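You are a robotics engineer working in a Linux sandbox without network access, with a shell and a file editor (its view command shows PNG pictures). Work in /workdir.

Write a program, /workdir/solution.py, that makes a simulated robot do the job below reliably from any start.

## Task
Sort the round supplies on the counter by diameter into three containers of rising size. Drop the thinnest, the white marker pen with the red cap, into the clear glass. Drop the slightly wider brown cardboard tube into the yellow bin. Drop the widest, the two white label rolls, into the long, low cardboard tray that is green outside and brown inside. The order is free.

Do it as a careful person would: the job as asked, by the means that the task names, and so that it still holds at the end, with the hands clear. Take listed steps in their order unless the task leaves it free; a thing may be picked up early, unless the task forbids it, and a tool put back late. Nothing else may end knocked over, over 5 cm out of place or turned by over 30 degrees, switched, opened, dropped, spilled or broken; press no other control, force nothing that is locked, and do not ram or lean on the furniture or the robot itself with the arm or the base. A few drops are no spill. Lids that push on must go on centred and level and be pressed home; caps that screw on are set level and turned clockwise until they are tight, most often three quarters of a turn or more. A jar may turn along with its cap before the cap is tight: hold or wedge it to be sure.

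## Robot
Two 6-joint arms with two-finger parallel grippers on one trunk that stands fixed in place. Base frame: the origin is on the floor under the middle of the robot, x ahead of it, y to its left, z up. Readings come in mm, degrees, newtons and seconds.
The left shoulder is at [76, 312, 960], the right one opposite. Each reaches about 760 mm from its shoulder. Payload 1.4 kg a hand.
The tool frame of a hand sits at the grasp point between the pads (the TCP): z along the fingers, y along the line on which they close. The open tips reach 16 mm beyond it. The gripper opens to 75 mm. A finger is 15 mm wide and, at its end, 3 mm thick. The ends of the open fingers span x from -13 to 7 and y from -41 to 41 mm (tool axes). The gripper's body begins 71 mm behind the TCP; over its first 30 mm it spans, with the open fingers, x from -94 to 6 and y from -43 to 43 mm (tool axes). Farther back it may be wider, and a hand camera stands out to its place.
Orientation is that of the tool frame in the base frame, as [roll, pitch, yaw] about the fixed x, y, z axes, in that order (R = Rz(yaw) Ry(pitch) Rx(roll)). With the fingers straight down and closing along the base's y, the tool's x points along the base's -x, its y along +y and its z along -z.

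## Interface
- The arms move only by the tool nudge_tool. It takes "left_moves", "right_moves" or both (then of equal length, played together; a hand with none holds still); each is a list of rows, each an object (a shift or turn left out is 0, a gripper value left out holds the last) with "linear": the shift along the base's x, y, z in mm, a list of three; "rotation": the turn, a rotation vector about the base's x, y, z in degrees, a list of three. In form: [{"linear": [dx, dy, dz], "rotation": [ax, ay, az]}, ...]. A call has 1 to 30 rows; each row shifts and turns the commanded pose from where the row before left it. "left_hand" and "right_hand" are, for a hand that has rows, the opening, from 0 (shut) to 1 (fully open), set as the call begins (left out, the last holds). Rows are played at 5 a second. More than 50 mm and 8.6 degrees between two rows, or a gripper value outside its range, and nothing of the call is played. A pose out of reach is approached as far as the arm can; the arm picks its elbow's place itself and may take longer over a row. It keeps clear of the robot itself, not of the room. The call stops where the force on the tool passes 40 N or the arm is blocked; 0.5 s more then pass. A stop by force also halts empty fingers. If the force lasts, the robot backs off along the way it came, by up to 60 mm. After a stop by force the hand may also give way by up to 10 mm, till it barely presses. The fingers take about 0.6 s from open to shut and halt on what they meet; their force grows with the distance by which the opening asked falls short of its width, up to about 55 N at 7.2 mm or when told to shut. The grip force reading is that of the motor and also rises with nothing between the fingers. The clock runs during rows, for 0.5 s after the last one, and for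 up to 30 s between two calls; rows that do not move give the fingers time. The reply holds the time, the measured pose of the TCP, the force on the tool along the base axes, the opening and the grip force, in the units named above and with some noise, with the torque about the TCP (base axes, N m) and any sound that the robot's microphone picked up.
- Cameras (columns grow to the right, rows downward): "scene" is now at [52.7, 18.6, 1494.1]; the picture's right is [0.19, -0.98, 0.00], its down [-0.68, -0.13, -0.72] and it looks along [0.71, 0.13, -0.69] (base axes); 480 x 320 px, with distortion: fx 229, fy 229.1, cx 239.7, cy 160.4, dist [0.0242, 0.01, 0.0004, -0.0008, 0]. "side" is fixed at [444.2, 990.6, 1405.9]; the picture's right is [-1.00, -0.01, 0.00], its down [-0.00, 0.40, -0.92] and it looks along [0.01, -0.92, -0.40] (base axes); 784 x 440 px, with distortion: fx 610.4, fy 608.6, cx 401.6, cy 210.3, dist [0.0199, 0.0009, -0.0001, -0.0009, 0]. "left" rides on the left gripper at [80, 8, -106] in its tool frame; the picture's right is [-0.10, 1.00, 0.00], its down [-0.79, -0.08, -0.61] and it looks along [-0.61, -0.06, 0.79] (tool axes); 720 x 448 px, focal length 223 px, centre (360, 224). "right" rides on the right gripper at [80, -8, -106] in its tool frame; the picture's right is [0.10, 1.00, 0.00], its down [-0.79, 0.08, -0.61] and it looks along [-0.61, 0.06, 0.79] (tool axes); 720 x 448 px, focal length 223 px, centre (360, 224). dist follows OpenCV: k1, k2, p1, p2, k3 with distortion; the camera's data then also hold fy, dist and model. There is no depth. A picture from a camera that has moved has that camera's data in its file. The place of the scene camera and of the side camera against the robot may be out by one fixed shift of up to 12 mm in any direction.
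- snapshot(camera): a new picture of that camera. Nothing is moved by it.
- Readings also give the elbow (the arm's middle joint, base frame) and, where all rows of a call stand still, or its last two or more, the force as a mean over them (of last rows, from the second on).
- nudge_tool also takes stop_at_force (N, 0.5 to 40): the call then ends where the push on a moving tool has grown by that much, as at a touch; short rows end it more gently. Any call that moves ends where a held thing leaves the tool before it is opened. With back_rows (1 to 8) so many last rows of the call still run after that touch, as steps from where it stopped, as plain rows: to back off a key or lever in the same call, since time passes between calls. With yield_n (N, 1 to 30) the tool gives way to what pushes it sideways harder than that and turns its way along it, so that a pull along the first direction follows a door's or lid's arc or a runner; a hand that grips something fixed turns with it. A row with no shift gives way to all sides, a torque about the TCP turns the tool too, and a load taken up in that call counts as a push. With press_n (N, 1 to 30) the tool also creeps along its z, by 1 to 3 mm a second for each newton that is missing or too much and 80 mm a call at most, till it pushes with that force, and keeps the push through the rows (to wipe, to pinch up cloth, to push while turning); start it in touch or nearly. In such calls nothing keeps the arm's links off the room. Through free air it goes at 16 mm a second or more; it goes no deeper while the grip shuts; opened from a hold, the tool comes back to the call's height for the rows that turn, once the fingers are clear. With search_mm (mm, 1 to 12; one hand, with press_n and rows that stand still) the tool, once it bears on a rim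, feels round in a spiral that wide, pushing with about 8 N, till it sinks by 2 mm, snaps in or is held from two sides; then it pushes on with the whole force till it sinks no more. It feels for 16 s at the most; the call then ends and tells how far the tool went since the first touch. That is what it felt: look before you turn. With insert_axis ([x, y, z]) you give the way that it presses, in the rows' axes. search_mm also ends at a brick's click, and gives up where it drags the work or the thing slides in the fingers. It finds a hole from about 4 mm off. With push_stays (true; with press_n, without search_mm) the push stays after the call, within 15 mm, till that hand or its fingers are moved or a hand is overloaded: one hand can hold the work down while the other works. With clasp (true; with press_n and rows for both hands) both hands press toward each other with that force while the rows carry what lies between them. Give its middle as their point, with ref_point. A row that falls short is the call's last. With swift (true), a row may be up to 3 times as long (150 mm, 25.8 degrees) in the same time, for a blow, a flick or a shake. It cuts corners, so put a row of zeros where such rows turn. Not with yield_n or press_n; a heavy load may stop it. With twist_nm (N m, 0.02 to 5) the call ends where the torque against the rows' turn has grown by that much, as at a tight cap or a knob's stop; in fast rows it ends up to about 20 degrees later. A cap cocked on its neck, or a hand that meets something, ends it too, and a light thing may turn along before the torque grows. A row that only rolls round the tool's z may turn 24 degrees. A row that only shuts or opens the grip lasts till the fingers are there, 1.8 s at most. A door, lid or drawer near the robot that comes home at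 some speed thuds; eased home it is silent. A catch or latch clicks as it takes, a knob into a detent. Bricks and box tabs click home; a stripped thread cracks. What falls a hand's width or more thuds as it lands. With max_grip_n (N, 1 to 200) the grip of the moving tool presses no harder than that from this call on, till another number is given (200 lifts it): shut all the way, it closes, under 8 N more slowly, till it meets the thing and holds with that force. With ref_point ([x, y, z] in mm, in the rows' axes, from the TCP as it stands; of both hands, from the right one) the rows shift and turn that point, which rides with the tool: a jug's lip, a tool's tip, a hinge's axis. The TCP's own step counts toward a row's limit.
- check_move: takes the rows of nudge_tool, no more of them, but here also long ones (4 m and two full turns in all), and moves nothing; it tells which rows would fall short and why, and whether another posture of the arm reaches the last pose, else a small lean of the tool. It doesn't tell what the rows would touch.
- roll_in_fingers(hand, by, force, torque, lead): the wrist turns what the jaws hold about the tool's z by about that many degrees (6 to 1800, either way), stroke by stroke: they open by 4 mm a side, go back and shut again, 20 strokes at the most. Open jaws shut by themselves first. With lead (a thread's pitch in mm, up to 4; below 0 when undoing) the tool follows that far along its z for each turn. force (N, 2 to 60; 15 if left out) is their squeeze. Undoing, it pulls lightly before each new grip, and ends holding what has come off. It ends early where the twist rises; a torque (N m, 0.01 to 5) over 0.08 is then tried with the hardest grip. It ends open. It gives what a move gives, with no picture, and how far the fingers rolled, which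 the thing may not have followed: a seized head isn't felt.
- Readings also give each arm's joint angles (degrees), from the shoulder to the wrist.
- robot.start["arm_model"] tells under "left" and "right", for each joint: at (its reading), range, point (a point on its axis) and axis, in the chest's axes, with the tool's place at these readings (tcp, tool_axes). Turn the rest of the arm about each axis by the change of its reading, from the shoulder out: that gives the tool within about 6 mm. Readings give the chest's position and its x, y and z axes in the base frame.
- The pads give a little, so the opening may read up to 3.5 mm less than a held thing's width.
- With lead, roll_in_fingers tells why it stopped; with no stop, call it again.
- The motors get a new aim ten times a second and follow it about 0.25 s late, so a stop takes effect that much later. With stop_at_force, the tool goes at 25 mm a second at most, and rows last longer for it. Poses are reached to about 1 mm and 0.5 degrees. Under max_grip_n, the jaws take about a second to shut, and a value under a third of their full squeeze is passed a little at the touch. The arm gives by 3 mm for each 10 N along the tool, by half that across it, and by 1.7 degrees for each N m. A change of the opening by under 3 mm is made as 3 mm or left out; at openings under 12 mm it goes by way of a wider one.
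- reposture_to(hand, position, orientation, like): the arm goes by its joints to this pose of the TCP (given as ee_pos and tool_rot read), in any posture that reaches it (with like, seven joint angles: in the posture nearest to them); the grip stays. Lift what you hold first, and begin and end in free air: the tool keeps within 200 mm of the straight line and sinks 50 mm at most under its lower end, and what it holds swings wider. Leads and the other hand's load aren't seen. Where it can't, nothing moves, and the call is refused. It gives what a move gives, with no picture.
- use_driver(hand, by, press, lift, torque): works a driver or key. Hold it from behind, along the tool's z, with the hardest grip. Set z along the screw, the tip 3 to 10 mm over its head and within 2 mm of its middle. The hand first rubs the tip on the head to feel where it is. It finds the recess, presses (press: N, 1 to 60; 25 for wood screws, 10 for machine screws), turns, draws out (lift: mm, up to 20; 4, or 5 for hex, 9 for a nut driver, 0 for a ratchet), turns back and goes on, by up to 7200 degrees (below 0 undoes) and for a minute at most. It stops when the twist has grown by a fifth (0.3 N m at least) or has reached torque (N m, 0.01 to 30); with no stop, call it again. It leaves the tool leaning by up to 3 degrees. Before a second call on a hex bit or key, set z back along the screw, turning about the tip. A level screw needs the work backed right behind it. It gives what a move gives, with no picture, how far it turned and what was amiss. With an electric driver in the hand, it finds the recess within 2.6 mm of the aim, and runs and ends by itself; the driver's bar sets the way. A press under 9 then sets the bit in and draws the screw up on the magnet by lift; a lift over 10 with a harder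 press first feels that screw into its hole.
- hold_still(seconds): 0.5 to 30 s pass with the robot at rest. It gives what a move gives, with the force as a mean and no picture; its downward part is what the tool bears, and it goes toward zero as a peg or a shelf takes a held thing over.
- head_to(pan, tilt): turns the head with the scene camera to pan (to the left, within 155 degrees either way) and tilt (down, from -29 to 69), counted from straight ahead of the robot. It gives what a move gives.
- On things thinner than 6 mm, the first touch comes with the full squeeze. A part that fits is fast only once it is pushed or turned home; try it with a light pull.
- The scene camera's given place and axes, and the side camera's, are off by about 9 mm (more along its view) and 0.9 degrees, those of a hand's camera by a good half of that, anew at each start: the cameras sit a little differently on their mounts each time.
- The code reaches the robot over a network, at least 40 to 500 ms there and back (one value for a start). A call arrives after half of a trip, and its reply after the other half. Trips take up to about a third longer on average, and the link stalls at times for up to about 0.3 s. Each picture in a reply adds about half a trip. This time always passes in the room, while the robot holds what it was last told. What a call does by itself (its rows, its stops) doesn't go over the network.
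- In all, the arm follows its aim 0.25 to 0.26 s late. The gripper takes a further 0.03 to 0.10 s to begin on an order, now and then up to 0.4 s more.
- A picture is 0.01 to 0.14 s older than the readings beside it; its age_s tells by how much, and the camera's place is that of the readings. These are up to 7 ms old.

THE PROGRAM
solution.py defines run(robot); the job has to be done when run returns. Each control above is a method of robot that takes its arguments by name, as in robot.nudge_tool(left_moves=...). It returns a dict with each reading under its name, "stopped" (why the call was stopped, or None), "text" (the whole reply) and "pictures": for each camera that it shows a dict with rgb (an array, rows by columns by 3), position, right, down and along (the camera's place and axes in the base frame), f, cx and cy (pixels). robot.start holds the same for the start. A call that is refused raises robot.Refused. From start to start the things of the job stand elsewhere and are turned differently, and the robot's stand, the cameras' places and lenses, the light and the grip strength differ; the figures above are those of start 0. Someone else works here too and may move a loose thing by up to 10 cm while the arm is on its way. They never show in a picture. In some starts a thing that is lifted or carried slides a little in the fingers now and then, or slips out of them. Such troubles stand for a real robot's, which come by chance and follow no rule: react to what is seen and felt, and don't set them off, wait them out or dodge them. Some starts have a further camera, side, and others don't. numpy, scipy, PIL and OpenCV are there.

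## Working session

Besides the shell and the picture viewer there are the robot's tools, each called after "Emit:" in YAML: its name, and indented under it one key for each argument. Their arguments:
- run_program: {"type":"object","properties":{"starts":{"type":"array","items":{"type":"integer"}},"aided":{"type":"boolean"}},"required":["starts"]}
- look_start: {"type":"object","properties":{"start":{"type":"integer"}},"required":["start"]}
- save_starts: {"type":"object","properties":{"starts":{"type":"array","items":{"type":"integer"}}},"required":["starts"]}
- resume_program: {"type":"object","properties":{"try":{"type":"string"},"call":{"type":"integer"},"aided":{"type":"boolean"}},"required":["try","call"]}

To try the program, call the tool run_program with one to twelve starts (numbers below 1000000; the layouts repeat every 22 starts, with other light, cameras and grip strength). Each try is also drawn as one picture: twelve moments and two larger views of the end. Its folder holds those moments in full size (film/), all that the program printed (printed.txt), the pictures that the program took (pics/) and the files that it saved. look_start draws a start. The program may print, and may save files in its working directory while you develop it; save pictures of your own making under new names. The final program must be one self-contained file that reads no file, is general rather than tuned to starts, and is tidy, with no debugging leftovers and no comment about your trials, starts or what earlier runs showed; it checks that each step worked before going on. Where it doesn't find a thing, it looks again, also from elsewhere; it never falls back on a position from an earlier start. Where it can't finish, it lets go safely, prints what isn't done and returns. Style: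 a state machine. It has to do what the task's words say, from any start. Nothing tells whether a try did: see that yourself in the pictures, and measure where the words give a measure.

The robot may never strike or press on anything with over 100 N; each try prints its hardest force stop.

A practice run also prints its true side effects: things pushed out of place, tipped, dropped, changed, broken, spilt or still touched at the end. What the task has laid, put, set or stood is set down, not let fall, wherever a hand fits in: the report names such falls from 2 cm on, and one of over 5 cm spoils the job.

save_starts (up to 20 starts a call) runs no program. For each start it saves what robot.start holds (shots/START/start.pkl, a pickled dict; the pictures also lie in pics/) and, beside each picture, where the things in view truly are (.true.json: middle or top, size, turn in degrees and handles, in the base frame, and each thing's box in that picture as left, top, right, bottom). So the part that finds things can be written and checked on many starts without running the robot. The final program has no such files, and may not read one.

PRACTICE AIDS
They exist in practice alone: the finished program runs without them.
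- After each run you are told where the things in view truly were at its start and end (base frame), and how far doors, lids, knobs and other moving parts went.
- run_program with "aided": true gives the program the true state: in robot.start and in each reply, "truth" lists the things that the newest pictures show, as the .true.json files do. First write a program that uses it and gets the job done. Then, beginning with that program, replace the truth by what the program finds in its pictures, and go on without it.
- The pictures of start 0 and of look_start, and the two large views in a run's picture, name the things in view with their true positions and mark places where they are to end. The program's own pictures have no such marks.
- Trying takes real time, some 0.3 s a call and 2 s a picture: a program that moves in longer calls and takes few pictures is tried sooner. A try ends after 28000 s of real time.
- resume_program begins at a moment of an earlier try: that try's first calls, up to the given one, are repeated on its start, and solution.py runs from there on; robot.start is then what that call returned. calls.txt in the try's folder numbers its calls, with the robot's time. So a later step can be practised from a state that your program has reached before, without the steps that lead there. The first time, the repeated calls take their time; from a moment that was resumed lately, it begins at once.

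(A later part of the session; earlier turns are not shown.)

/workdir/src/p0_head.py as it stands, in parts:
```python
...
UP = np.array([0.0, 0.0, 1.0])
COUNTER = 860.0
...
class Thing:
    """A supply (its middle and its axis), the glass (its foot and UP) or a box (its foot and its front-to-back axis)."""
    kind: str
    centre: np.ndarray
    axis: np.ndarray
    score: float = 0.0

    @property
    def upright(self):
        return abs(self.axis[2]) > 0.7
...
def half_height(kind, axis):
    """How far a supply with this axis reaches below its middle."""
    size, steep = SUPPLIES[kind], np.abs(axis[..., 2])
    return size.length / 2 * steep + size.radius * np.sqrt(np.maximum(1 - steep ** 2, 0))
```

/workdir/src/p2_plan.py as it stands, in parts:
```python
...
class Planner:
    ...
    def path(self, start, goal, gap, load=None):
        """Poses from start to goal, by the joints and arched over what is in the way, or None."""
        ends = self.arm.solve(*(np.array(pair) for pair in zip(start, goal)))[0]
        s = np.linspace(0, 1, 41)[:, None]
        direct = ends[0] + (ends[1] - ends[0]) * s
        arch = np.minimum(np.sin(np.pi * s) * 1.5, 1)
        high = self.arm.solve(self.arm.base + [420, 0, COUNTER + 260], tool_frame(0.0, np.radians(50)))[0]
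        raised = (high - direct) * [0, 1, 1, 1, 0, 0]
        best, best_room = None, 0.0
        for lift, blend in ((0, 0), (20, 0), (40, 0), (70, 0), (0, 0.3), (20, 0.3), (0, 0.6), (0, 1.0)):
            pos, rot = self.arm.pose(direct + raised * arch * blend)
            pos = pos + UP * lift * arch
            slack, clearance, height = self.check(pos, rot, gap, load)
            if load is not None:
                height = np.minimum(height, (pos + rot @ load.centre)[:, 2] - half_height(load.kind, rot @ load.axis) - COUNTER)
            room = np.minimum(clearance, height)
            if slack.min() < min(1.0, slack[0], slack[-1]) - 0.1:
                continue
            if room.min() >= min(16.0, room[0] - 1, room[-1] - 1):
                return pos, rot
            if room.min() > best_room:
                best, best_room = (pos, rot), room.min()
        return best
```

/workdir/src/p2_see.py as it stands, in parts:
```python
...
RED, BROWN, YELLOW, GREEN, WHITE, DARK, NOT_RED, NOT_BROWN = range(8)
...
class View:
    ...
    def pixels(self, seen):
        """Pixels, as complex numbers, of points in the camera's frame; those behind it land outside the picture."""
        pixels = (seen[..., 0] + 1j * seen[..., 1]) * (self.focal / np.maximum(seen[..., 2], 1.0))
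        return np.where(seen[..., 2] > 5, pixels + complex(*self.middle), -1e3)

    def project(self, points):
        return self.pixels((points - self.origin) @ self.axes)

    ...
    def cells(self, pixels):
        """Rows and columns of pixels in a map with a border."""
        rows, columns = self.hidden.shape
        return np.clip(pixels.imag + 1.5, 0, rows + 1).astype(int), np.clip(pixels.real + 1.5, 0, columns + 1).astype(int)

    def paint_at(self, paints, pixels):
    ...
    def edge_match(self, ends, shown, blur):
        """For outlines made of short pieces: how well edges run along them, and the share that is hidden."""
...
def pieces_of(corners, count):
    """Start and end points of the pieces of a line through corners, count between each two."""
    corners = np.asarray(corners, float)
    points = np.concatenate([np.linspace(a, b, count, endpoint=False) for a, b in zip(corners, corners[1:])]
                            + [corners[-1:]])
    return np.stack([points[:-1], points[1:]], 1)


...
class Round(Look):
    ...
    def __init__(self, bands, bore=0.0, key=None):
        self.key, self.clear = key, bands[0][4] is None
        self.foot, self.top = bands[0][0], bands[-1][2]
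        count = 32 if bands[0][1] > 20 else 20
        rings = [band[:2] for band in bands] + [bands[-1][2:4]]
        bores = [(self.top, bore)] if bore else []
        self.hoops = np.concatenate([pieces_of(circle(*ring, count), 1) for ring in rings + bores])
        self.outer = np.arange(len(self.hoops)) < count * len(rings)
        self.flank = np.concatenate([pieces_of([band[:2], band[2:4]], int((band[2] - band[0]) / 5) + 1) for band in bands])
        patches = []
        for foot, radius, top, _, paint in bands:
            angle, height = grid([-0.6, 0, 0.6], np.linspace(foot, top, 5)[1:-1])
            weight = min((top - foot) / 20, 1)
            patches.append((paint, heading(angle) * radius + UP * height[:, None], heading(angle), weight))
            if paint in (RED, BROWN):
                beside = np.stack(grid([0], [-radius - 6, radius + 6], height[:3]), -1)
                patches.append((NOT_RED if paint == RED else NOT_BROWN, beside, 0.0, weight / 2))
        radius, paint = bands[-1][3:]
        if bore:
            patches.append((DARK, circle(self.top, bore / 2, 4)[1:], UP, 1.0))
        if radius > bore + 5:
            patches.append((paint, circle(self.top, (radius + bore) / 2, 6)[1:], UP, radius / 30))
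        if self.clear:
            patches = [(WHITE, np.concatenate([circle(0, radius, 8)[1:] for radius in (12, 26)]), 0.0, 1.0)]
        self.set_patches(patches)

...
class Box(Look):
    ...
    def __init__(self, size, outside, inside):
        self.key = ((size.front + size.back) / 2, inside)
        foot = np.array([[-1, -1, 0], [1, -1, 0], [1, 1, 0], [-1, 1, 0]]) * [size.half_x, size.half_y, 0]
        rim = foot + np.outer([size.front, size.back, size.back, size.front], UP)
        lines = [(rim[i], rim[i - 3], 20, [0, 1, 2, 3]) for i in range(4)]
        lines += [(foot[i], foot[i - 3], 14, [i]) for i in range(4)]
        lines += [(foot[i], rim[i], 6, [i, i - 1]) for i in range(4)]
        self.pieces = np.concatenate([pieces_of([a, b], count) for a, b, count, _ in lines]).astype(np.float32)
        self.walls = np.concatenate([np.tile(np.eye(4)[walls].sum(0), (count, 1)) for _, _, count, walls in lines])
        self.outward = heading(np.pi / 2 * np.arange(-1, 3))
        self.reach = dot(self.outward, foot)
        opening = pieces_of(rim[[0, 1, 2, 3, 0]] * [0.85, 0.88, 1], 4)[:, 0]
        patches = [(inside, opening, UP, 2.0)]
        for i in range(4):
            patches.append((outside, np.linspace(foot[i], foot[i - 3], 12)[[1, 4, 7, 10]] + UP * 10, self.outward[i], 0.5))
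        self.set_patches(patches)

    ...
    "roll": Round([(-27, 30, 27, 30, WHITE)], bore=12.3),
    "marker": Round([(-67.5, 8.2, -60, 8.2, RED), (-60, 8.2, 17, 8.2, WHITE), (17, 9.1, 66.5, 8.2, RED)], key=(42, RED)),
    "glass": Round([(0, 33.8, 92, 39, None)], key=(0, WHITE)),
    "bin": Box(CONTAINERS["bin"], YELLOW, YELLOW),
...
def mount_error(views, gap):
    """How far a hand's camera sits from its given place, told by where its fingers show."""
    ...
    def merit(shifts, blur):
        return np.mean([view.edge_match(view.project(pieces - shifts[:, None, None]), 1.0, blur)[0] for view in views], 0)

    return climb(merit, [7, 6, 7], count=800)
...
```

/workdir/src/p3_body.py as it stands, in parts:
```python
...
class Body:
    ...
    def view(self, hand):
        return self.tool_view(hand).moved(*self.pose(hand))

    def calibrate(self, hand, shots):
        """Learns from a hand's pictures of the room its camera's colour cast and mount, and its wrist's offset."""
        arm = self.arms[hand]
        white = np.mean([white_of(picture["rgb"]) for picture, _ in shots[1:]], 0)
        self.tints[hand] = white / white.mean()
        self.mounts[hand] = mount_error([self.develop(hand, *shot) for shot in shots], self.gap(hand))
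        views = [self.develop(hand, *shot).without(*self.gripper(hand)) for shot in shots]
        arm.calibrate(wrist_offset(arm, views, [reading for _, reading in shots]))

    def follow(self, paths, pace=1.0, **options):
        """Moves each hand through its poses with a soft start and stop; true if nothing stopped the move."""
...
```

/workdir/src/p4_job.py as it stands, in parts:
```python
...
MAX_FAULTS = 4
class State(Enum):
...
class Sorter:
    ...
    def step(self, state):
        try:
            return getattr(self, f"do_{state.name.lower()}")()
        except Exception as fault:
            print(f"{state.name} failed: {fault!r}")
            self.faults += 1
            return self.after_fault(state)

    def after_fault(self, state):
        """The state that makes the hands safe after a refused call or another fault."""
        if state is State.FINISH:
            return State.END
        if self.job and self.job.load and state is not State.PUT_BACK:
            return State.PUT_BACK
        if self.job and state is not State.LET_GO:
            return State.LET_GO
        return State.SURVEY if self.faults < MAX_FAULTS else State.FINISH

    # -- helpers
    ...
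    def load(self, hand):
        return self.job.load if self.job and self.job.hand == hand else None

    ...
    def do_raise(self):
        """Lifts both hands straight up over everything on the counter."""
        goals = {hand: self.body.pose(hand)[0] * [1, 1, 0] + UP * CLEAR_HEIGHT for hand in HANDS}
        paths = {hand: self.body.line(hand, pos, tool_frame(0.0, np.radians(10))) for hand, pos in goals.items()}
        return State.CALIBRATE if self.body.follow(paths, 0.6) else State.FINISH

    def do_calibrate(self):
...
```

```bash
cd /workdir && awk 'length>120 {print FILENAME": "FNR": "length}' src/p*.py; python -m pyflakes solution.py 2>&1 | head; python - <<'E'
import ast,re,collections
src=open('solution.py').read()
t=ast.parse(src)
names=set()
for n in ast.walk(t):
    if isinstance(n,(ast.FunctionDef,ast.ClassDef)): names.add(n.name)
    if isinstance(n,ast.Assign):
        for tg in n.targets:
            for m in ast.walk(tg):
                if isinstance(m,ast.Name): names.add(m.id)
                if isinstance(m,ast.Attribute): names.add(m.attr)
    if isinstance(n,ast.AnnAssign): names.add(n.target.id)
    if isinstance(n,ast.arg): names.add(n.arg)
for n in sorted(names):
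    c=len(re.findall(r'\b'+re.escape(n)+r'\b',src))
    if c<2: print(n,c)
E
cat src/x_log.py | head -80; cat rep.py; for f in src/p*.py; do echo "== $f"; head -3 $f | cat -A | cut -c1-60; tail -3 $f | cat -A | cut -c1-60; done
```

```text
src/p0_head.py: 100: 121
src/p2_plan.py: 197: 128
src/p2_see.py: 90: 122
src/p2_see.py: 185: 123
src/p2_see.py: 237: 123
src/p2_see.py: 252: 121
src/p2_see.py: 350: 122
python3.13: No module named pyflakes
do_aim 1
do_align 1
do_approach 1
do_calibrate 1
do_carry 1
do_choose 1
do_finish 1
do_grip 1
do_let_go 1
do_lift 1
do_lower 1
do_put_back 1
do_raise 1
do_release 1
do_survey 1
do_verify 1


# ---- dev logger (not part of the final program)
import pickle, time
NAMES={'marker pen':'marker','spent label core':'tube','label roll':'roll','water glass':'glass','returns bin':'bin','lip balm tray':'tray'}
DROP=['tube','roll','marker']
class Spy:
    def __init__(s,robot):
        s.r=robot; s.start=robot.start; s.Refused=robot.Refused; s.log=[]; s.state=None; s.sorter=None; s.keep('start',{},robot.start)
    def keep(s,name,kw,rep):
        e={k:v for k,v in rep.items() if k!='pictures'}
        e['pics']={c:{k:v for k,v in p.items() if k!='rgb'} for c,p in (rep.get('pictures') or {}).items()}
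        e.update(call=name,kw=kw,state=s.state,n=len(s.log))
        if s.sorter and name=='snapshot': e['things']=[(t.kind,t.centre,t.axis,t.score) for t in s.sorter.scene.things]; j=s.sorter.job; e['load']=j and j.load and (j.load.kind,j.load.centre,j.load.axis)
        s.log.append(e); s.last=rep
    def __getattr__(s,name):
        def f(**kw):
            rep=getattr(s.r,name)(**kw); s.keep(name,kw,rep); return rep
        return f
def run(robot):
    global refine
    np.set_printoptions(suppress=True,precision=1,linewidth=200)
    spy=Spy(robot); S=Sorter(spy); spy.sorter=S; state=State.RAISE; out=open('out.txt','w')
    def say(*a): print(*a,file=out,flush=True)
    def true_of(t):
        T=[u for e in spy.log[-12:] for u in e.get('truth') or [] if NAMES.get(u['name'])==t.kind and 'centre' in u][::-1]
        if not T: return '?'
        c=t.centre; u=min(T,key=lambda u:round(np.linalg.norm((u['centre']-c)[:2])/8)); d=c-u['centre']
        return str(d[:2] if t.kind in CONTAINERS else d)
    track=Scene.track
    def t2(self,view,thing):
        f=track(self,view,thing); say('     track',thing.kind,'hid %.2f'%view.hides(thing.hull()).mean(),f and ('%.2f'%f.score,'moved %.1f'%f.apart(thing),'err',true_of(f))); return f
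    Scene.track=t2
    lp=Sorter.look_past_load
    def lp2(self):
        old=self.job.load; v=lp(self); l=self.job.load
        say('     load %.2f'%l.score,'same' if l is old else 'd=%.1f'%l.apart(old),l.centre,'ang %.0f'%np.degrees(np.arctan2(l.axis[0],l.axis[2])),'err',true_of(l.moved(*self.body.pose(self.job.hand))),'gap',self.body.gap(self.job.hand)); return v
    Sorter.look_past_load=lp2
    fo=Body.follow
    def fo2(self,paths,*a,**k):
        r=fo(self,paths,*a,**k)
        if S.job and S.job.hand in paths:
            h=S.job.hand; p,R=self.pose(h); P=paths[h]
            say('     move %.0fmm %.0fdeg'%(np.linalg.norm(P[0][-1]-P[0][0]),np.degrees(angle_between(P[1][-1],P[1][0]))),'left',p-P[0][-1],'%.1f'%np.degrees(angle_between(R,P[1][-1])),'F',self.readings[h+'_wrist_force'],'' if r else 'STOPPED')
        return r
    Body.follow=fo2
    rng=np.random.default_rng(int(abs(robot.start['left_ee_pos'][0]*10+robot.start['right_ee_pos'][1]*1000)))
    todo={k:rng.uniform(0.02,0.9) for k in DROP}
    def fo3(self,paths,*a,**k):
        j=S.job
        if j and j.load and spy.state=='CARRY' and j.thing.kind in todo:
            f=todo.pop(j.thing.kind); P=paths[j.hand]; n=max(int(f*len(P[0])),2)
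            fo(self,{j.hand:(P[0][:n],P[1][:n])}); self.grip(j.hand,75.0); self.grip(j.hand,0.0)
            say('     INJECTED drop of',j.thing.kind,'at %.2f'%f,j.load.moved(*self.pose(j.hand)).centre); return False
        return fo2(self,paths,*a,**k)
    Body.follow=fo3
    try:
        while state is not State.END:
            spy.state=state.name; t0=time.process_time(); say('%.0f'%S.body.readings['time'],state.name)
            old=state; state=S.step(state)
            if old is State.CALIBRATE: say('    ',[(np.degrees(S.body.arms[h].offset[3:]),S.body.mounts[h]) for h in HANDS])
            if old in(State.SURVEY,State.VERIFY): say('    ',' | '.join('%s%s %.2f %s'%(t.kind,'*'*int(S.scene.is_sorted(t)),t.score,true_of(t)) for t in S.scene.things),'MISSING %s'%S.scene.missing() if S.scene.missing() else '','cpu %.1f'%(time.process_time()-t0))
            if old is State.CHOOSE and S.job:
                j=S.job; say('    ',j.thing.kind,j.hand,j.thing.centre,'cost %.1f tilt %.0f'%(j.grasp.cost,np.degrees(np.arctan2(-j.grasp.rot[2,0],-j.grasp.rot[2,2]))),'cpu %.1f'%(time.process_time()-t0))
            if old is State.GRIP: say('     gap',S.body.gap(S.job.hand),'tcp',S.body.pose(S.job.hand)[0])
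    finally:
        pickle.dump(dict(log=spy.log,calib={h:(S.body.mounts[h],S.body.tints[h],S.body.arms[h].offset) for h in HANDS}),open('log.pkl','wb'))
"""short report of dev-logged runs"""
import sys,glob,pickle,re,numpy as np
from dev import NAMES
def events(log):
    last={}; ev=[]
    for e in log:
        T=[t for t in e.get('truth') or [] if t['name'] in NAMES and 'centre' in t]
        if e['call']!='snapshot': continue
        for t in T:
            k=NAMES[t['name']]; c=np.array(t['centre'])
            if k in('glass','bin','tray'):
                if k in last and np.linalg.norm(c-last[k])>4: ev.append('%s moved %s by call %d %s'%(k,(c-last[k])[:2].astype(int),e['n'],e['state']))
                last[k]=c
    return ev
for run in sorted(sum((glob.glob('runs/'+a+'*') for a in sys.argv[1:]),[])):
    txt=open(run+'/out.txt').read(); st=re.findall(r'^(\d+) ([A-Z_]+)$',txt,re.M)
    seq=' '.join(s for _,s in st)
    seq=seq.replace('RAISE CALIBRATE ','').replace('SURVEY CHOOSE APPROACH AIM GRIP LIFT CARRY ALIGN LOWER RELEASE VERIFY','ok')
    print(run[5:],st[-1][0]+'s',seq,'|',open(run+'/printed.txt').read().strip().replace('\n',' / ')[:400])
    try: print('    ',*events(pickle.load(open(run+'/log.pkl','rb'))['log']),sep=' ',end='')
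    except Exception as x: print(x)
    tr={}
    for k,s in re.findall(r"track (\w+) hid \S+ \('([\d.]+)'",txt): tr.setdefault(k,[]).append(float(s))
    sv={}
    for k,s in re.findall(r"(\w+\*?) (\d\.\d\d) [\[?]",txt): sv.setdefault(k,[]).append(float(s))
    print(' track',' '.join('%s %.2f'%(k,min(v)) for k,v in tr.items()),'| min',' '.join('%s %.2f'%(k,min(v)) for k,v in sv.items() if min(v)<0.55),'| missing',re.findall(r'MISSING (\[.*?\])',txt))
== src/p0_head.py
"""Sort the round supplies on the counter: marker to the gla
$
Lengths are in mm and angles in radians unless a name or com
    """How far a supply with this axis reaches below its mid
    size, steep = SUPPLIES[kind], np.abs(axis[..., 2])$
    return size.length / 2 * steep + size.radius * np.sqrt(n
== src/p1_arm.py
$
# ----------------------------------------------------------
$
    centres = load.centre + along[:, None, None] * load.axis
    return centres.reshape(-1, 3), np.full(centres.size // 3
$
== src/p2_plan.py
$
# ----------------------------------------------------------
$
                best, best_room = (pos, rot), room.min()$
        return best$
$
== src/p2_scene.py
$
$
# ----------------------------------------------------------
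            carried = held.seen_from(*thing.pose).moved(*fou
            held.centre, held.axis = carried.centre, carried
        thing.centre, thing.axis = found.centre, found.axis$
== src/p2_see.py
$
$
# ----------------------------------------------------------
$
    return climb(merit, np.radians([0, 0, 0, 5, 5, 5]), coun
$
== src/p3_body.py
$
$
# ----------------------------------------------------------
        """Sets the opening and waits for the fingers."""$
        self.readings = self.robot.nudge_tool($
            **{f"{hand}_moves": [STILL] * 2, f"{hand}_hand":
== src/p4_job.py
$
$
# ----------------------------------------------------------
    sorter, state = Sorter(robot), State.RAISE$
    while state is not State.END:$
        state = sorter.step(state)$
```

```bash
cd /workdir && cp -r src old/src_v4 && python - <<'E'
import re
def sub(f,a,b):
    p='src/'+f; s=open(p).read(); assert s.count(a)==1,(f,a,s.count(a)); open(p,'w').write(s.replace(a,b))
sub('p0_head.py','"""A supply (its middle and its axis), the glass (its foot and UP) or a box (its foot and its front-to-back axis)."""','"""A supply (its middle and axis), the glass (its foot and UP) or a box (its foot and front-to-back axis)."""')
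sub('p2_plan.py','''                height = np.minimum(height, (pos + rot @ load.centre)[:, 2] - half_height(load.kind, rot @ load.axis) - COUNTER)
''','''                underside = (pos + rot @ load.centre)[:, 2] - half_height(load.kind, rot @ load.axis)
                height = np.minimum(height, underside - COUNTER)
''')
sub('p2_see.py','''        return np.clip(pixels.imag + 1.5, 0, rows + 1).astype(int), np.clip(pixels.real + 1.5, 0, columns + 1).astype(int)
''','''        return (np.clip(pixels.imag + 1.5, 0, rows + 1).astype(int),
                np.clip(pixels.real + 1.5, 0, columns + 1).astype(int))
''')
sub('p2_see.py','''        self.flank = np.concatenate([pieces_of([band[:2], band[2:4]], int((band[2] - band[0]) / 5) + 1) for band in bands])
''','''        self.flank = np.concatenate([pieces_of([band[:2], band[2:4]], int((band[2] - band[0]) / 5) + 1)
                                     for band in bands])
''')
sub('p2_see.py','''            patches.append((outside, np.linspace(foot[i], foot[i - 3], 12)[[1, 4, 7, 10]] + UP * 10, self.outward[i], 0.5))
''','''            wall = np.linspace(foot[i], foot[i - 3], 12)[[1, 4, 7, 10]] + UP * 10
            patches.append((outside, wall, self.outward[i], 0.5))
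''')
sub('p2_see.py','''(17, 9.1, 66.5, 8.2, RED)], key=(42, RED)),''','''(17, 9.1, 66.5, 8.2, RED)],
                    key=(42, RED)),''')
sub('p2_see.py','''        return np.mean([view.edge_match(view.project(pieces - shifts[:, None, None]), 1.0, blur)[0] for view in views], 0)
''','''        shifted = pieces - shifts[:, None, None]
        return np.mean([view.edge_match(view.project(shifted), 1.0, blur)[0] for view in views], 0)
''')
sub('p3_body.py','self.mounts[hand] = mount_error(','self.mounts[hand] += mount_error(')
sub('p4_job.py','''        except Exception as fault:
            print(f"{state.name} failed: {fault!r}")
            self.faults += 1
            return self.after_fault(state)

    def after_fault(self, state):
        """The state that makes the hands safe after a refused call or another fault."""
        if state is State.FINISH:
''','''        except Exception as fault:
            return self.after_fault(state, repr(fault))

    def after_fault(self, state, reason):
        """The state that makes the hands safe, or tries again, after a refused call or another fault."""
        print(f"{state.name} failed: {reason}")
        self.faults += 1
        if state is State.FINISH:
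''')
sub('p4_job.py','''        return State.SURVEY if self.faults < MAX_FAULTS else State.FINISH
''','''        if self.faults >= MAX_FAULTS:
            return State.FINISH
        return state if state in (State.RAISE, State.CALIBRATE) else State.SURVEY
''')
sub('p4_job.py','''        return State.CALIBRATE if self.body.follow(paths, 0.6) else State.FINISH
''','''        return State.CALIBRATE if self.body.follow(paths, 0.6) else self.after_fault(State.RAISE, "a hand was stopped")
''')
for f in 'p0_head p1_arm p2_see p2_scene p2_plan p3_body p4_job'.split():
    p='src/%s.py'%f; s=open(p).read().strip('\n')+'\n'
    open(p,'w').write(s if f=='p0_head' else '\n\n'+s)
sub('x_log.py',"DROP=['tube','roll','marker']","DROP=[]")
E
./build.sh final && awk 'length>120 {print FILENAME": "FNR": "length}' solution.py; python -c "import solution"; grep -n -B3 -A1 '^# ------' solution.py | cut -c1-70 | head -70; ./build.sh dev
```

```text
53-BOXES = ("bin", "tray")
54-
55-
56:# ---------------------------------------------------------------- 
57-
--
195-    return size.length / 2 * steep + size.radius * np.sqrt(np.maxi
196-
197-
198:# ----------------------------------------------------------------
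199-
--
325-    return centres.reshape(-1, 3), np.full(centres.size // 3, radi
326-
327-
328:# ----------------------------------------------------------------
329-
--
444-        return unit(np.cross(rays[:, 0], rays[:, 1])), length[keep
445-
446-
447:# ----------------------------------------------------------------
448-
--
585-}
586-
587-
588:# ----------------------------------------------------------------
589-
--
696-    return climb(merit, np.radians([0, 0, 0, 5, 5, 5]), count=1200
697-
698-
699:# ----------------------------------------------------------------
700-
--
796-        thing.centre, thing.axis = found.centre, found.axis
797-
798-
799:# ----------------------------------------------------------------
800-
--
1003-        return best
1004-
1005-
1006:# ---------------------------------------------------------------
1007-
--
1122-            **{f"{hand}_moves": [STILL] * 2, f"{hand}_hand": floa
1123-
1124-
1125:# ---------------------------------------------------------------
1126-
```

Emit:
run_program:
  starts: [3,13,21]
  aided: true

```text
start 3: the simulator could not run this start; take another

start 13: the simulator could not run this start; take another

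start 21: the simulator could not run this start; take another
```

Emit:
run_program:
  starts: [23,28,32,36]
  aided: true

```text
start 23: the program ran to its end; ended at 242 s after 122 calls; force stops 0; side effects: none; picture: runs/017_start23/film.png
truly, at the start (base frame, mm): marker pen middle [507.0, 261.0, 869.0], turned 88.0 degrees; water glass middle [652.0, 257.0, 906.0], turned 25.0 degrees; spent label core middle [491.0, 99.0, 887.0], turned 132.0 degrees; returns bin middle [690.0, -10.0, 902.0], turned -90.0 degrees; label roll middle [527.0, -257.0, 887.0], turned -22.0 degrees; lip balm tray top [660.0, -280.0, 862.0], turned -90.0 degrees; label roll middle [508.0, -86.0, 887.0], turned -54.0 degrees; lip balm tray middle [660.0, -280.0, 890.0], turned -90.0 degrees; price checker switch middle [756.0, 338.0, 899.0], turned to 12.0 degrees (shut -12.0, open 12.0); void key middle [756.0, 260.0, 898.0], slid to -0.0 (shut 0.0, open 3.0); clear key middle [756.0, 200.0, 898.0], slid to -0.0 (shut 0.0, open 3.0); cash box key middle [772.0, -480.0, 946.0], turned to 0.0 degrees (shut 0.0, open 90.0); left counter cupboard door middle [529.0, 349.0, 491.0], turned to 0.0 degrees (shut 0.0, open 108.0); top supply chest drawer middle [794.0, -370.0, 744.0], slid to 0.0 (shut 0.0, open 615.0); mint swirl lid middle [800.0, 465.0, 883.0], turned -90.0 degrees; mint lip balm tester middle [800.0, 465.0, 866.0], turned -90.0 degrees
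truly, at the end (base frame, mm): marker pen middle [662.0, 261.0, 932.0], turned 35.0 degrees; water glass middle [652.0, 257.0, 906.0], turned 25.0 degrees; spent label core middle [668.0, -34.0, 890.0], turned 85.0 degrees; returns bin middle [690.0, -10.0, 902.0], turned -90.0 degrees; label roll middle [666.0, -349.0, 890.0], turned -26.0 degrees; lip balm tray top [660.0, -280.0, 862.0], turned -90.0 degrees; label roll middle [664.0, -211.0, 890.0], turned -79.0 degrees; lip balm tray middle [660.0, -280.0, 890.0], turned -90.0 degrees; cash box key middle [772.0, -480.0, 946.0], turned to 0.0 degrees (shut 0.0, open 90.0); price checker switch middle [756.0, 338.0, 899.0], turned to 12.0 degrees (shut -12.0, open 12.0)
truly, parts that move: price checker switch turns from -12 (shut) to 12 (open) degrees: 12 at the start, 12 to 12 on the way, 12 at the end; void key slides from 0 (shut) to 3 (open) mm: -0 at the start, -0 to -0 on the way, -0 at the end; clear key slides from 0 (shut) to 3 (open) mm: -0 at the start, -0 to -0 on the way, -0 at the end; cash box key turns from 0 (shut) to 90 (open) degrees: 0 at the start, 0 to 0 on the way, 0 at the end; left counter cupboard door turns from 0 (shut) to 108 (open) degrees: 0 at the start, 0 to 0 on the way, 0 at the end; top supply chest drawer slides from 0 (shut) to 615 (open) mm: 0 at the start, 0 to 0 on the way, 0 at the end; print key slides from 0 (shut) to 3 (open) mm: -0 at the start, -0 to -0 on the way, -0 at the end; right counter cupboard door turns from 0 (shut) to 108 (open) degrees: 0 at the start, 0 to 0 on the way, 0 at the end
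Done: all supplies are in their containers.

start 28: the program ran to its end; ended at 248 s after 122 calls; force stops 0; side effects: none; picture: runs/017_start28/film.png
truly, at the start (base frame, mm): marker pen middle [474.0, 215.0, 869.0], turned -68.0 degrees; water glass middle [580.0, 205.0, 906.0], turned -175.0 degrees; spent label core middle [499.0, -15.0, 887.0], turned -94.0 degrees; returns bin middle [619.0, -1.0, 902.0], turned 177.0 degrees; label roll middle [445.0, -245.0, 887.0], turned 84.0 degrees; lip balm tray top [610.0, -280.0, 862.0], turned -90.0 degrees; label roll middle [461.0, -115.0, 887.0], turned 43.0 degrees; void key middle [706.0, 260.0, 898.0], slid to -0.0 (shut 0.0, open 3.0); price checker switch middle [706.0, 338.0, 899.0], turned to 12.0 degrees (shut -12.0, open 12.0); lip balm tray middle [610.0, -280.0, 890.0], turned -90.0 degrees; clear key middle [706.0, 200.0, 898.0], slid to -0.0 (shut 0.0, open 3.0); mint swirl lid middle [750.0, 465.0, 883.0], turned -90.0 degrees; mint lip balm tester middle [750.0, 465.0, 866.0], turned -90.0 degrees; left counter cupboard door middle [479.0, 349.0, 491.0], turned to 0.0 degrees (shut 0.0, open 108.0); lemon swirl lid middle [750.0, 540.0, 883.0], turned -90.0 degrees; lemon lip balm tester middle [750.0, 540.0, 866.0], turned -90.0 degrees
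truly, at the end (base frame, mm): marker pen middle [578.0, 208.0, 940.0], turned 71.0 degrees; water glass middle [580.0, 205.0, 906.0], turned -175.0 degrees; spent label core middle [621.0, -1.0, 890.0], turned -105.0 degrees; returns bin middle [619.0, -1.0, 902.0], turned 177.0 degrees; label roll middle [614.0, -211.0, 890.0], turned 78.0 degrees; lip balm tray top [610.0, -280.0, 862.0], turned -90.0 degrees; label roll middle [614.0, -351.0, 890.0], turned 21.0 degrees; lip balm tray middle [610.0, -280.0, 890.0], turned -90.0 degrees; cash box key middle [722.0, -480.0, 946.0], turned to 0.0 degrees (shut 0.0, open 90.0); price checker switch middle [706.0, 338.0, 899.0], turned to 12.0 degrees (shut -12.0, open 12.0); void key middle [706.0, 260.0, 898.0], slid to -0.0 (shut 0.0, open 3.0); mint swirl lid middle [750.0, 465.0, 883.0], turned -90.0 degrees; mint lip balm tester middle [750.0, 465.0, 866.0], turned -90.0 degrees; lemon swirl lid middle [750.0, 540.0, 883.0], turned -90.0 degrees; cash box lid middle [787.0, -480.0, 950.0], turned to -0.0 degrees (shut 0.0, open 105.0); clear key middle [706.0, 200.0, 898.0], slid to -0.0 (shut 0.0, open 3.0)
truly, parts that move: void key slides from 0 (shut) to 3 (open) mm: -0 at the start, -0 to -0 on the way, -0 at the end; price checker switch turns from -12 (shut) to 12 (open) degrees: 12 at the start, 12 to 12 on the way, 12 at the end; clear key slides from 0 (shut) to 3 (open) mm: -0 at the start, -0 to -0 on the way, -0 at the end; left counter cupboard door turns from 0 (shut) to 108 (open) degrees: 0 at the start, 0 to 0 on the way, 0 at the end; cash box key turns from 0 (shut) to 90 (open) degrees: 0 at the start, 0 to 0 on the way, 0 at the end; print key slides from 0 (shut) to 3 (open) mm: -0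 at the start, -0 to -0 on the way, -0 at the end; cash box lid turns from 0 (shut) to 105 (open) degrees: -0 at the start, -0 to -0 on the way, -0 at the end; label printer lid turns from 0 (shut) to 110 (open) degrees: -0 at the start, -0 to -0 on the way, -0 at the end
Done: all supplies are in their containers.

start 32: the program ran to its end; ended at 251 s after 136 calls; force stops 0; side effects: none; picture: runs/017_start32/film.png
truly, at the start (base frame, mm): marker pen middle [547.0, 300.0, 869.0], turned 9.0 degrees; water glass middle [540.0, 184.0, 906.0], turned -36.0 degrees; spent label core middle [472.0, 61.0, 887.0], turned -117.0 degrees; returns bin middle [646.0, 2.0, 902.0], turned -1.0 degrees; label roll middle [454.0, -333.0, 887.0], turned -60.0 degrees; lip balm tray top [610.0, -280.0, 862.0], turned -90.0 degrees; label roll middle [456.0, -178.0, 887.0], turned -149.0 degrees; lip balm tray middle [610.0, -280.0, 890.0], turned -90.0 degrees; price checker switch middle [706.0, 338.0, 899.0], turned to 12.0 degrees (shut -12.0, open 12.0); lemon swirl lid middle [750.0, 540.0, 883.0], turned -90.0 degrees; mint swirl lid middle [750.0, 465.0, 883.0], turned -90.0 degrees; mint lip balm middle [750.0, 655.0, 877.0], turned -85.0 degrees; void key middle [706.0, 260.0, 898.0], slid to -0.0 (shut 0.0, open 3.0); left counter cupboard door middle [479.0, 349.0, 491.0], turned to 0.0 degrees (shut 0.0, open 108.0)
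truly, at the end (base frame, mm): marker pen middle [618.0, 197.0, 931.0], turned -6.0 degrees; water glass middle [606.0, 200.0, 906.0], turned -35.0 degrees; spent label core middle [648.0, 24.0, 890.0], turned -101.0 degrees; returns bin middle [646.0, 2.0, 902.0], turned -2.0 degrees; label roll middle [612.0, -350.0, 890.0], turned -53.0 degrees; lip balm tray top [610.0, -280.0, 862.0], turned -90.0 degrees; label roll middle [611.0, -212.0, 890.0], turned -165.0 degrees; lip balm tray middle [610.0, -280.0, 890.0], turned -90.0 degrees; cash box key middle [722.0, -480.0, 946.0], turned to 0.0 degrees (shut 0.0, open 90.0); price checker switch middle [706.0, 338.0, 899.0], turned to 12.0 degrees (shut -12.0, open 12.0); void key middle [706.0, 260.0, 898.0], slid to -0.0 (shut 0.0, open 3.0); mint swirl lid middle [750.0, 465.0, 883.0], turned -90.0 degrees; mint lip balm tester middle [750.0, 465.0, 866.0], turned -90.0 degrees; cash box lid middle [787.0, -480.0, 950.0], turned to -0.0 degrees (shut 0.0, open 105.0); lemon swirl lid middle [750.0, 540.0, 883.0], turned -90.0 degrees; clear key middle [706.0, 200.0, 898.0], slid to -0.0 (shut 0.0, open 3.0)
truly, parts that move: price checker switch turns from -12 (shut) to 12 (open) degrees: 12 at the start, 12 to 12 on the way, 12 at the end; void key slides from 0 (shut) to 3 (open) mm: -0 at the start, -0 to -0 on the way, -0 at the end; left counter cupboard door turns from 0 (shut) to 108 (open) degrees: 0 at the start, 0 to 0 on the way, 0 at the end; clear key slides from 0 (shut) to 3 (open) mm: -0 at the start, -0 to -0 on the way, -0 at the end; cash box key turns from 0 (shut) to 90 (open) degrees: 0 at the start, 0 to 0 on the way, 0 at the end; print key slides from 0 (shut) to 3 (open) mm: -0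 at the start, -0 to -0 on the way, -0 at the end; cash box lid turns from 0 (shut) to 105 (open) degrees: -0 at the start, -0 to -0 on the way, -0 at the end; label printer lid turns from 0 (shut) to 110 (open) degrees: -0 at the start, -0 to -0 on the way, -0 at the end
Done: all supplies are in their containers.

start 36: the program ran to its end; ended at 289 s after 146 calls; force stops 0; side effects: none; picture: runs/017_start36/film.png
truly, at the start (base frame, mm): marker pen middle [448.0, 253.0, 869.0], turned 82.0 degrees; water glass middle [597.0, 267.0, 906.0], turned 70.0 degrees; spent label core middle [456.0, 154.0, 887.0], turned -25.0 degrees; returns bin middle [640.0, 40.0, 902.0], turned -90.0 degrees; label roll middle [477.0, -183.0, 887.0], turned -177.0 degrees; lip balm tray top [610.0, -230.0, 862.0], turned -90.0 degrees; label roll middle [474.0, -10.0, 887.0], turned -167.0 degrees; lip balm tray middle [610.0, -230.0, 890.0], turned -90.0 degrees; void key middle [706.0, 310.0, 898.0], slid to -0.0 (shut 0.0, open 3.0); clear key middle [706.0, 250.0, 898.0], slid to -0.0 (shut 0.0, open 3.0); price checker switch middle [706.0, 388.0, 899.0], turned to 12.0 degrees (shut -12.0, open 12.0); top supply chest drawer middle [744.0, -320.0, 744.0], slid to 0.0 (shut 0.0, open 615.0); cash box middle [790.0, -430.0, 897.0], turned -90.0 degrees; mint swirl lid middle [750.0, 515.0, 883.0], turned -90.0 degrees; mint lip balm tester middle [750.0, 515.0, 866.0], turned -90.0 degrees; cash box lid middle [787.0, -430.0, 950.0], turned to -0.0 degrees (shut 0.0, open 105.0)
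truly, at the end (base frame, mm): marker pen middle [592.0, 269.0, 940.0], turned -166.0 degrees; water glass middle [597.0, 267.0, 906.0], turned 70.0 degrees; spent label core middle [618.0, 38.0, 890.0], turned -15.0 degrees; returns bin middle [640.0, 40.0, 902.0], turned -90.0 degrees; label roll middle [614.0, -300.0, 890.0], turned 179.0 degrees; lip balm tray top [610.0, -230.0, 862.0], turned -90.0 degrees; label roll middle [618.0, -158.0, 890.0], turned 166.0 degrees; lip balm tray middle [610.0, -230.0, 890.0], turned -90.0 degrees; cash box key middle [722.0, -430.0, 946.0], turned to 0.0 degrees (shut 0.0, open 90.0); price checker switch middle [706.0, 388.0, 899.0], turned to 12.0 degrees (shut -12.0, open 12.0); void key middle [706.0, 310.0, 898.0], slid to -0.0 (shut 0.0, open 3.0); clear key middle [706.0, 250.0, 898.0], slid to -0.0 (shut 0.0, open 3.0); mint swirl lid middle [750.0, 515.0, 883.0], turned -90.0 degrees; cash box lid middle [787.0, -430.0, 950.0], turned to -0.0 degrees (shut 0.0, open 105.0); mint lip balm tester middle [750.0, 515.0, 866.0], turned -90.0 degrees
truly, parts that move: void key slides from 0 (shut) to 3 (open) mm: -0 at the start, -0 to -0 on the way, -0 at the end; clear key slides from 0 (shut) to 3 (open) mm: -0 at the start, -0 to -0 on the way, -0 at the end; price checker switch turns from -12 (shut) to 12 (open) degrees: 12 at the start, 12 to 12 on the way, 12 at the end; top supply chest drawer slides from 0 (shut) to 615 (open) mm: 0 at the start, 0 to 0 on the way, 0 at the end; cash box lid turns from 0 (shut) to 105 (open) degrees: -0 at the start, -0 to -0 on the way, -0 at the end; cash box key turns from 0 (shut) to 90 (open) degrees: 0 at the start, 0 to 0 on the way, 0 at the end; print key slides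 from 0 (shut) to 3 (open) mm: -0 at the start, -0 to -0 on the way, -0 at the end; right counter cupboard door turns from 0 (shut) to 108 (open) degrees: 0 at the start, 0 to 0 on the way, 0 at the end
The marker slipped out of the fingers.
Done: all supplies are in their containers.
```

```bash
cd /workdir && python rep.py 017 && grep -n -A14 'marker' runs/017_start36/out.txt | sed -n '/marker left\|marker right/,$p' | cut -c1-220 | head -70
```

```text
017_start23 234s SURVEY CHOOSE APPROACH AIM GRIP LIFT CARRY ALIGN LOWER CARRY ALIGN LOWER RELEASE VERIFY ok ok ok SURVEY CHOOSE FINISH | Done: all supplies are in their containers.
     track tube 0.89 marker 0.65 bin 0.44 roll 0.62 tray 0.42 glass 0.64 | min glass 0.47 | missing ["['tube']", "['marker']"]
017_start28 241s ok ok ok ok SURVEY CHOOSE FINISH | Done: all supplies are in their containers.
     track tube 0.75 roll 0.69 tray 0.40 bin 0.47 marker 0.82 glass 0.66 | min glass 0.46 marker* 0.46 | missing []
017_start32 243s SURVEY CHOOSE APPROACH AIM ok ok ok ok SURVEY CHOOSE FINISH | Done: all supplies are in their containers.
     glass moved [66 16] by call 19 AIM track tube 0.83 bin 0.42 glass 0.58 roll 0.68 tray 0.33 marker 0.75 | min glass 0.46 | missing ["['tube']", "['marker']"]
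017_start36 281s ok ok ok SURVEY CHOOSE APPROACH AIM GRIP LIFT LET_GO ok SURVEY CHOOSE FINISH | The marker slipped out of the fingers. / Done: all supplies are in their containers.
     track tube 0.82 roll 0.63 bin 0.33 glass 0.48 tray 0.57 marker 0.78 | min glass 0.38 | missing ["['marker']"]
118:     marker left [447.7 253.  870.7] cost 1.8 tilt -20 cpu 1.4
119-170 APPROACH
120-     move 119mm 104deg left [-1.1 -0.2  6.8] 1.4 F [-2.5, 2.0, 0.5] 
121-     move 7mm 1deg left [ 0.9 -1.3 -3.8] 0.3 F [0.1, 0.2, 2.0] 
122-     move 4mm 0deg left [-0.2  0.1 -3.5] 0.4 F [-1.2, 0.3, -0.6] 
123-     move 3mm 0deg left [ 0.2  0.4 -0.1] 0.4 F [-1.5, 0.5, -0.2] 
124-189 AIM
125:     track marker hid 0.00 ('0.78', 'moved 5.1', 'err', '[-1.4  3.8  1.1]')
126-     track bin hid 0.53 ('0.33', 'moved 6.8', 'err', '[1.4 4.6]')
127-     track glass hid 0.00 ('0.69', 'moved 4.7', 'err', '[-2.3  3.5]')
128-189 GRIP
129-     move 4mm 1deg left [-0.  -1.5 -0.9] 0.5 F [-4.0, 0.9, -0.7] 
130-     move 92mm 1deg left [2.7 5.3 6.4] 1.0 F [-0.1, 0.7, 2.2] 
131-     move 9mm 1deg left [-2.   0.1 -1.5] 0.4 F [-2.5, 0.8, 1.0] 
132-     gap 16.2 tcp [440.2 219.4 877.6]
133-200 LIFT
134-     move 97mm 1deg left [ -4.2 -14.  -21.7] 1.3 F [-0.3, -0.9, 1.1] STOPPED
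135-204 LET_GO
136-     move 28mm 0deg left [-0.7 -2.4 -5.6] 1.0 F [0.0, -0.3, -1.9] 
137-208 SURVEY
138:     roll* 0.83 [ 6.   1.9 -2.3] | roll* 0.80 [ 7.8  2.4 -3.9] | tube* 0.75 [ 7.2  2.6 -1.9] | tray 0.73 [4.2 3.5] | marker 0.72 [-0.3  0.9  1.7] | bin 0.67 [3.6 1.5] | glass 0.53 [-1.6  1. ]  cpu 3.1
139-218 CHOOSE
140:     marker left [444.7 273.9 870.7] cost 1.6 tilt -10 cpu 1.5
141-218 APPROACH
142-     move 102mm 102deg left [-4.2 -1.   4.5] 1.1 F [3.1, -1.0, 2.0] 
143-     move 6mm 1deg left [-2.   0.6 -1.6] 0.5 F [-3.6, 1.4, 0.4] 
144-     move 3mm 0deg left [ 0.6 -0.1 -0.9] 0.3 F [-3.1, 0.8, -2.0] 
145-235 AIM
146:     track marker hid 0.00 ('0.80', 'moved 2.9', 'err', '[-1.9  2.   0.2]')
147-     track glass hid 0.25 ('0.77', 'moved 1.9', 'err', '[-3.1  1.7]')
148-235 GRIP
149-     move 69mm 1deg left [ 3.6 -1.1  6.9] 0.6 F [-0.3, 0.1, 1.6] 
150-     move 8mm 1deg left [-1.   0.6 -2.5] 0.3 F [0.7, -0.8, 2.5] 
151-     gap 15.8 tcp [436.6 241.9 876.7]
152-245 LIFT
153-     move 72mm 0deg left [ -2.1   1.6 -12.8] 1.4 F [-0.3, -0.6, -2.2] 
154-248 CARRY
155-     load 0.73 d=1.7 [33.  -0.1 13.7] ang 80 err [-1.3  2.8  0.6] gap 15.8
156-     move 213mm 93deg left [0.1 0.1 7.6] 0.8 F [-5.7, 3.9, -1.9] 
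157-253 ALIGN
158-     load 0.68 d=5.4 [31.9  0.  16.2] ang 77 err [ 1.1  1.3 -1.2] gap 15.8
159-     track glass hid 0.00 ('0.56', 'moved 2.8', 'err', '[-1.4 -1.4]')
160-     move 14mm 107deg left [ 2.5 -0.7 -8.2] 1.8 F [5.4, 0.5, 1.7] 
--
171:     roll* 0.83 [ 6.   1.9 -2.3] | roll* 0.80 [ 7.8  2.4 -3.9] | tube* 0.75 [ 7.2  2.6 -1.9] | tray 0.73 [4.2 3.5] | bin 0.67 [3.6 1.5] | glass 0.53 [-1.4 -1.4] MISSING ['marker'] cpu 0.4
172-273 SURVEY
173:     roll* 0.81 [ 6.4  1.4 -2.5] | roll* 0.80 [ 6.2  0.8 -2.4] | tube* 0.75 [ 6.6  0.8 -2.1] | tray 0.73 [4.1 3.2] | bin 0.68 [3.1 0.7] | glass 0.38 [-0.4 -1.3] | marker* 0.64 [-1.  -0.9  1.6]  cpu 4.7
174-281 CHOOSE
175-281 FINISH
```

View /workdir/runs/017_start36/film.png

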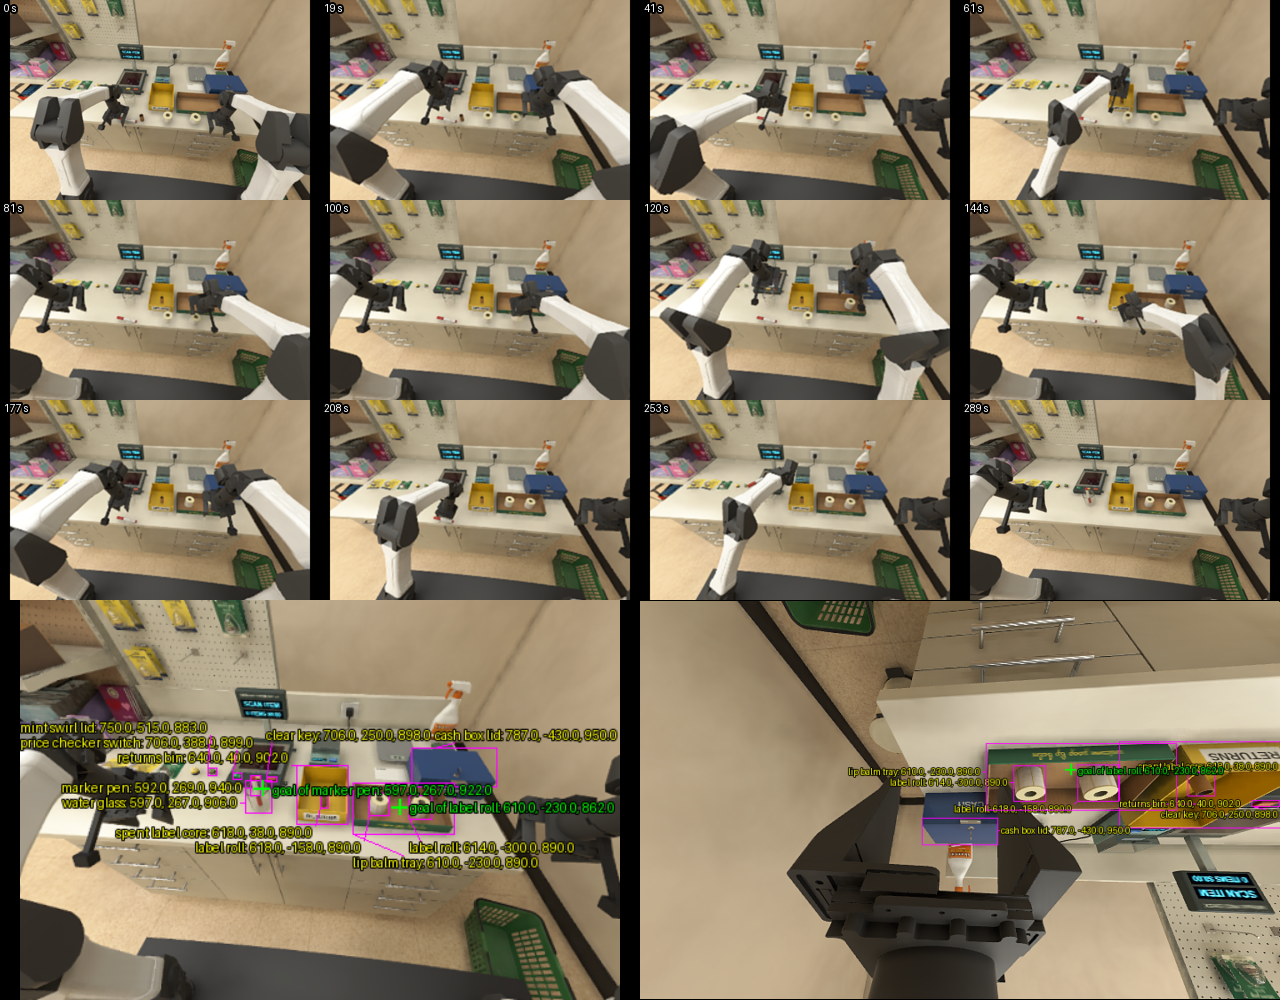

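```bash
cd /workdir && cat > t_slip.py <<'E'
import glob,pickle,re,numpy as np,sys
from scipy.spatial.transform import Rotation as R
np.set_printoptions(suppress=True,precision=1,linewidth=200)
for run in sorted(sum((glob.glob('runs/'+a+'*') for a in sys.argv[1:]),[])):
    try: log=pickle.load(open(run+'/log.pkl','rb'))['log']
    except Exception as e: continue
    for i,e in enumerate(log):
        if e['call']=='nudge_tool' and e['kw'].get('max_grip_n')==25.0:
            h='left' if 'left_moves' in e['kw'] else 'right'
            nxt=log[i+1]
            later=[x for x in log[i+1:i+14] if x['state'] in('LIFT','CARRY','ALIGN','LOWER') and x.get('stopped')]
            z=R.from_euler('xyz',e[h+'_tool_rot'],degrees=True).as_matrix()
            print(run[5:],h,'gap',e[h+'_finger_gap'],'F',e[h+'_grip_force'],'z',e[h+'_ee_pos'][2],'tilt %.0f'%np.degrees(np.arcsin(z[2,0])),'wF',e[h+'_wrist_force'],'| after lift gap',nxt[h+'_finger_gap'],nxt[h+'_grip_force'],'|',[(x['state'],x['stopped'][:60]) for x in later[:1]])
E
python t_slip.py 011 012 013 017
```

```text
011_start2 left gap 19.1 F 21.9 z 869.2 tilt -32 wF [-1.7, -0.2, 0.6] | after lift gap 19.1 21.1 | []
012_start0 left gap 16.1 F 21.5 z 875.9 tilt -17 wF [-2.3, 0.8, 0.9] | after lift gap 16.1 21.4 | []
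012_start1 left gap 15.9 F 22.0 z 877.1 tilt 4 wF [-3.4, 1.1, 0.7] | after lift gap 15.9 21.4 | [('CARRY', 'stopped in row 13 (left hand): the held thing left the tool;')]
012_start1 left gap 15.9 F 22.5 z 879.4 tilt -20 wF [1.1, -0.9, 2.3] | after lift gap 15.9 22.1 | []
012_start4 left gap 19.3 F 21.8 z 878.1 tilt -35 wF [0.4, -0.6, 1.7] | after lift gap 19.3 21.8 | []
012_start5 left gap 15.9 F 24.6 z 883.7 tilt -13 wF [-6.9, -1.1, 0.4] | after lift gap 15.9 24.3 | []
012_start6 left gap 16.2 F 26.1 z 883.2 tilt 41 wF [-0.8, 0.0, 1.1] | after lift gap 0.0 41.3 | [('LIFT', 'stopped in row 7 (left hand): the held thing left the tool; ')]
012_start6 left gap 16.2 F 25.7 z 881.6 tilt 40 wF [0.8, 0.3, 1.6] | after lift gap 16.2 25.7 | []
012_start7 left gap 16.0 F 20.9 z 877.3 tilt 2 wF [-2.7, 1.6, 0.6] | after lift gap 16.0 21.4 | []
012_start8 left gap 19.5 F 25.8 z 887.1 tilt 39 wF [-1.5, 2.0, 0.2] | after lift gap 19.5 25.2 | [('LOWER', 'stopped in row 2 (left hand): the force on the tool changed ')]
012_start9 left gap 19.4 F 21.0 z 882.2 tilt 32 wF [-0.4, 1.7, 1.5] | after lift gap 19.4 21.3 | []
013_start10 left gap 19.2 F 25.2 z 880.2 tilt -18 wF [3.2, -0.3, 3.1] | after lift gap 19.2 25.3 | []
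013_start11 left gap 19.3 F 22.4 z 878.4 tilt 26 wF [1.9, 2.0, 2.1] | after lift gap 19.3 22.6 | []
013_start12 left gap 16.0 F 21.2 z 894.3 tilt -37 wF [-4.7, 0.0, -0.4] | after lift gap 16.0 21.2 | []
013_start14 left gap 16.2 F 20.6 z 874.5 tilt 4 wF [1.7, -1.0, 1.4] | after lift gap 0.0 42.1 | [('LIFT', 'stopped in row 6 (left hand): the held thing left the tool; ')]
013_start14 left gap 16.2 F 21.3 z 876.7 tilt 4 wF [-2.3, 2.0, 0.3] | after lift gap 16.0 20.8 | []
013_start15 left gap 16.0 F 20.7 z 879.0 tilt 31 wF [3.3, -0.8, 1.4] | after lift gap 16.0 20.7 | []
013_start16 left gap 19.4 F 24.0 z 878.0 tilt 25 wF [-3.0, -0.6, 0.1] | after lift gap 19.4 24.3 | []
013_start17 left gap 16.1 F 24.6 z 882.8 tilt 41 wF [3.7, 0.9, 3.5] | after lift gap 16.1 24.1 | []
013_start18 left gap 16.0 F 21.2 z 873.9 tilt -18 wF [-4.4, -0.7, 0.4] | after lift gap 16.0 21.1 | []
013_start19 left gap 19.2 F 24.8 z 882.4 tilt 41 wF [-1.7, -1.1, 0.9] | after lift gap 19.2 24.8 | []
013_start20 left gap 19.2 F 21.6 z 889.7 tilt -38 wF [0.4, -0.4, -0.1] | after lift gap 19.2 21.4 | []
017_start23 left gap 19.6 F 20.6 z 878.0 tilt 7 wF [2.0, -0.7, 1.8] | after lift gap 19.5 22.7 | []
017_start28 left gap 16.1 F 26.2 z 884.4 tilt 42 wF [-1.8, -0.1, 3.3] | after lift gap 16.1 26.1 | []
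017_start32 left gap 19.2 F 23.8 z 881.8 tilt -18 wF [-4.8, -1.0, 3.6] | after lift gap 19.1 23.7 | []
017_start36 left gap 16.2 F 21.4 z 874.3 tilt 18 wF [-1.3, 1.2, 0.8] | after lift gap 0.0 41.7 | [('LIFT', 'stopped in row 7 (left hand): the held thing left the tool; ')]
017_start36 left gap 15.8 F 25.8 z 874.3 tilt 8 wF [1.0, -0.9, 1.1] | after lift gap 15.8 26.6 | []
```

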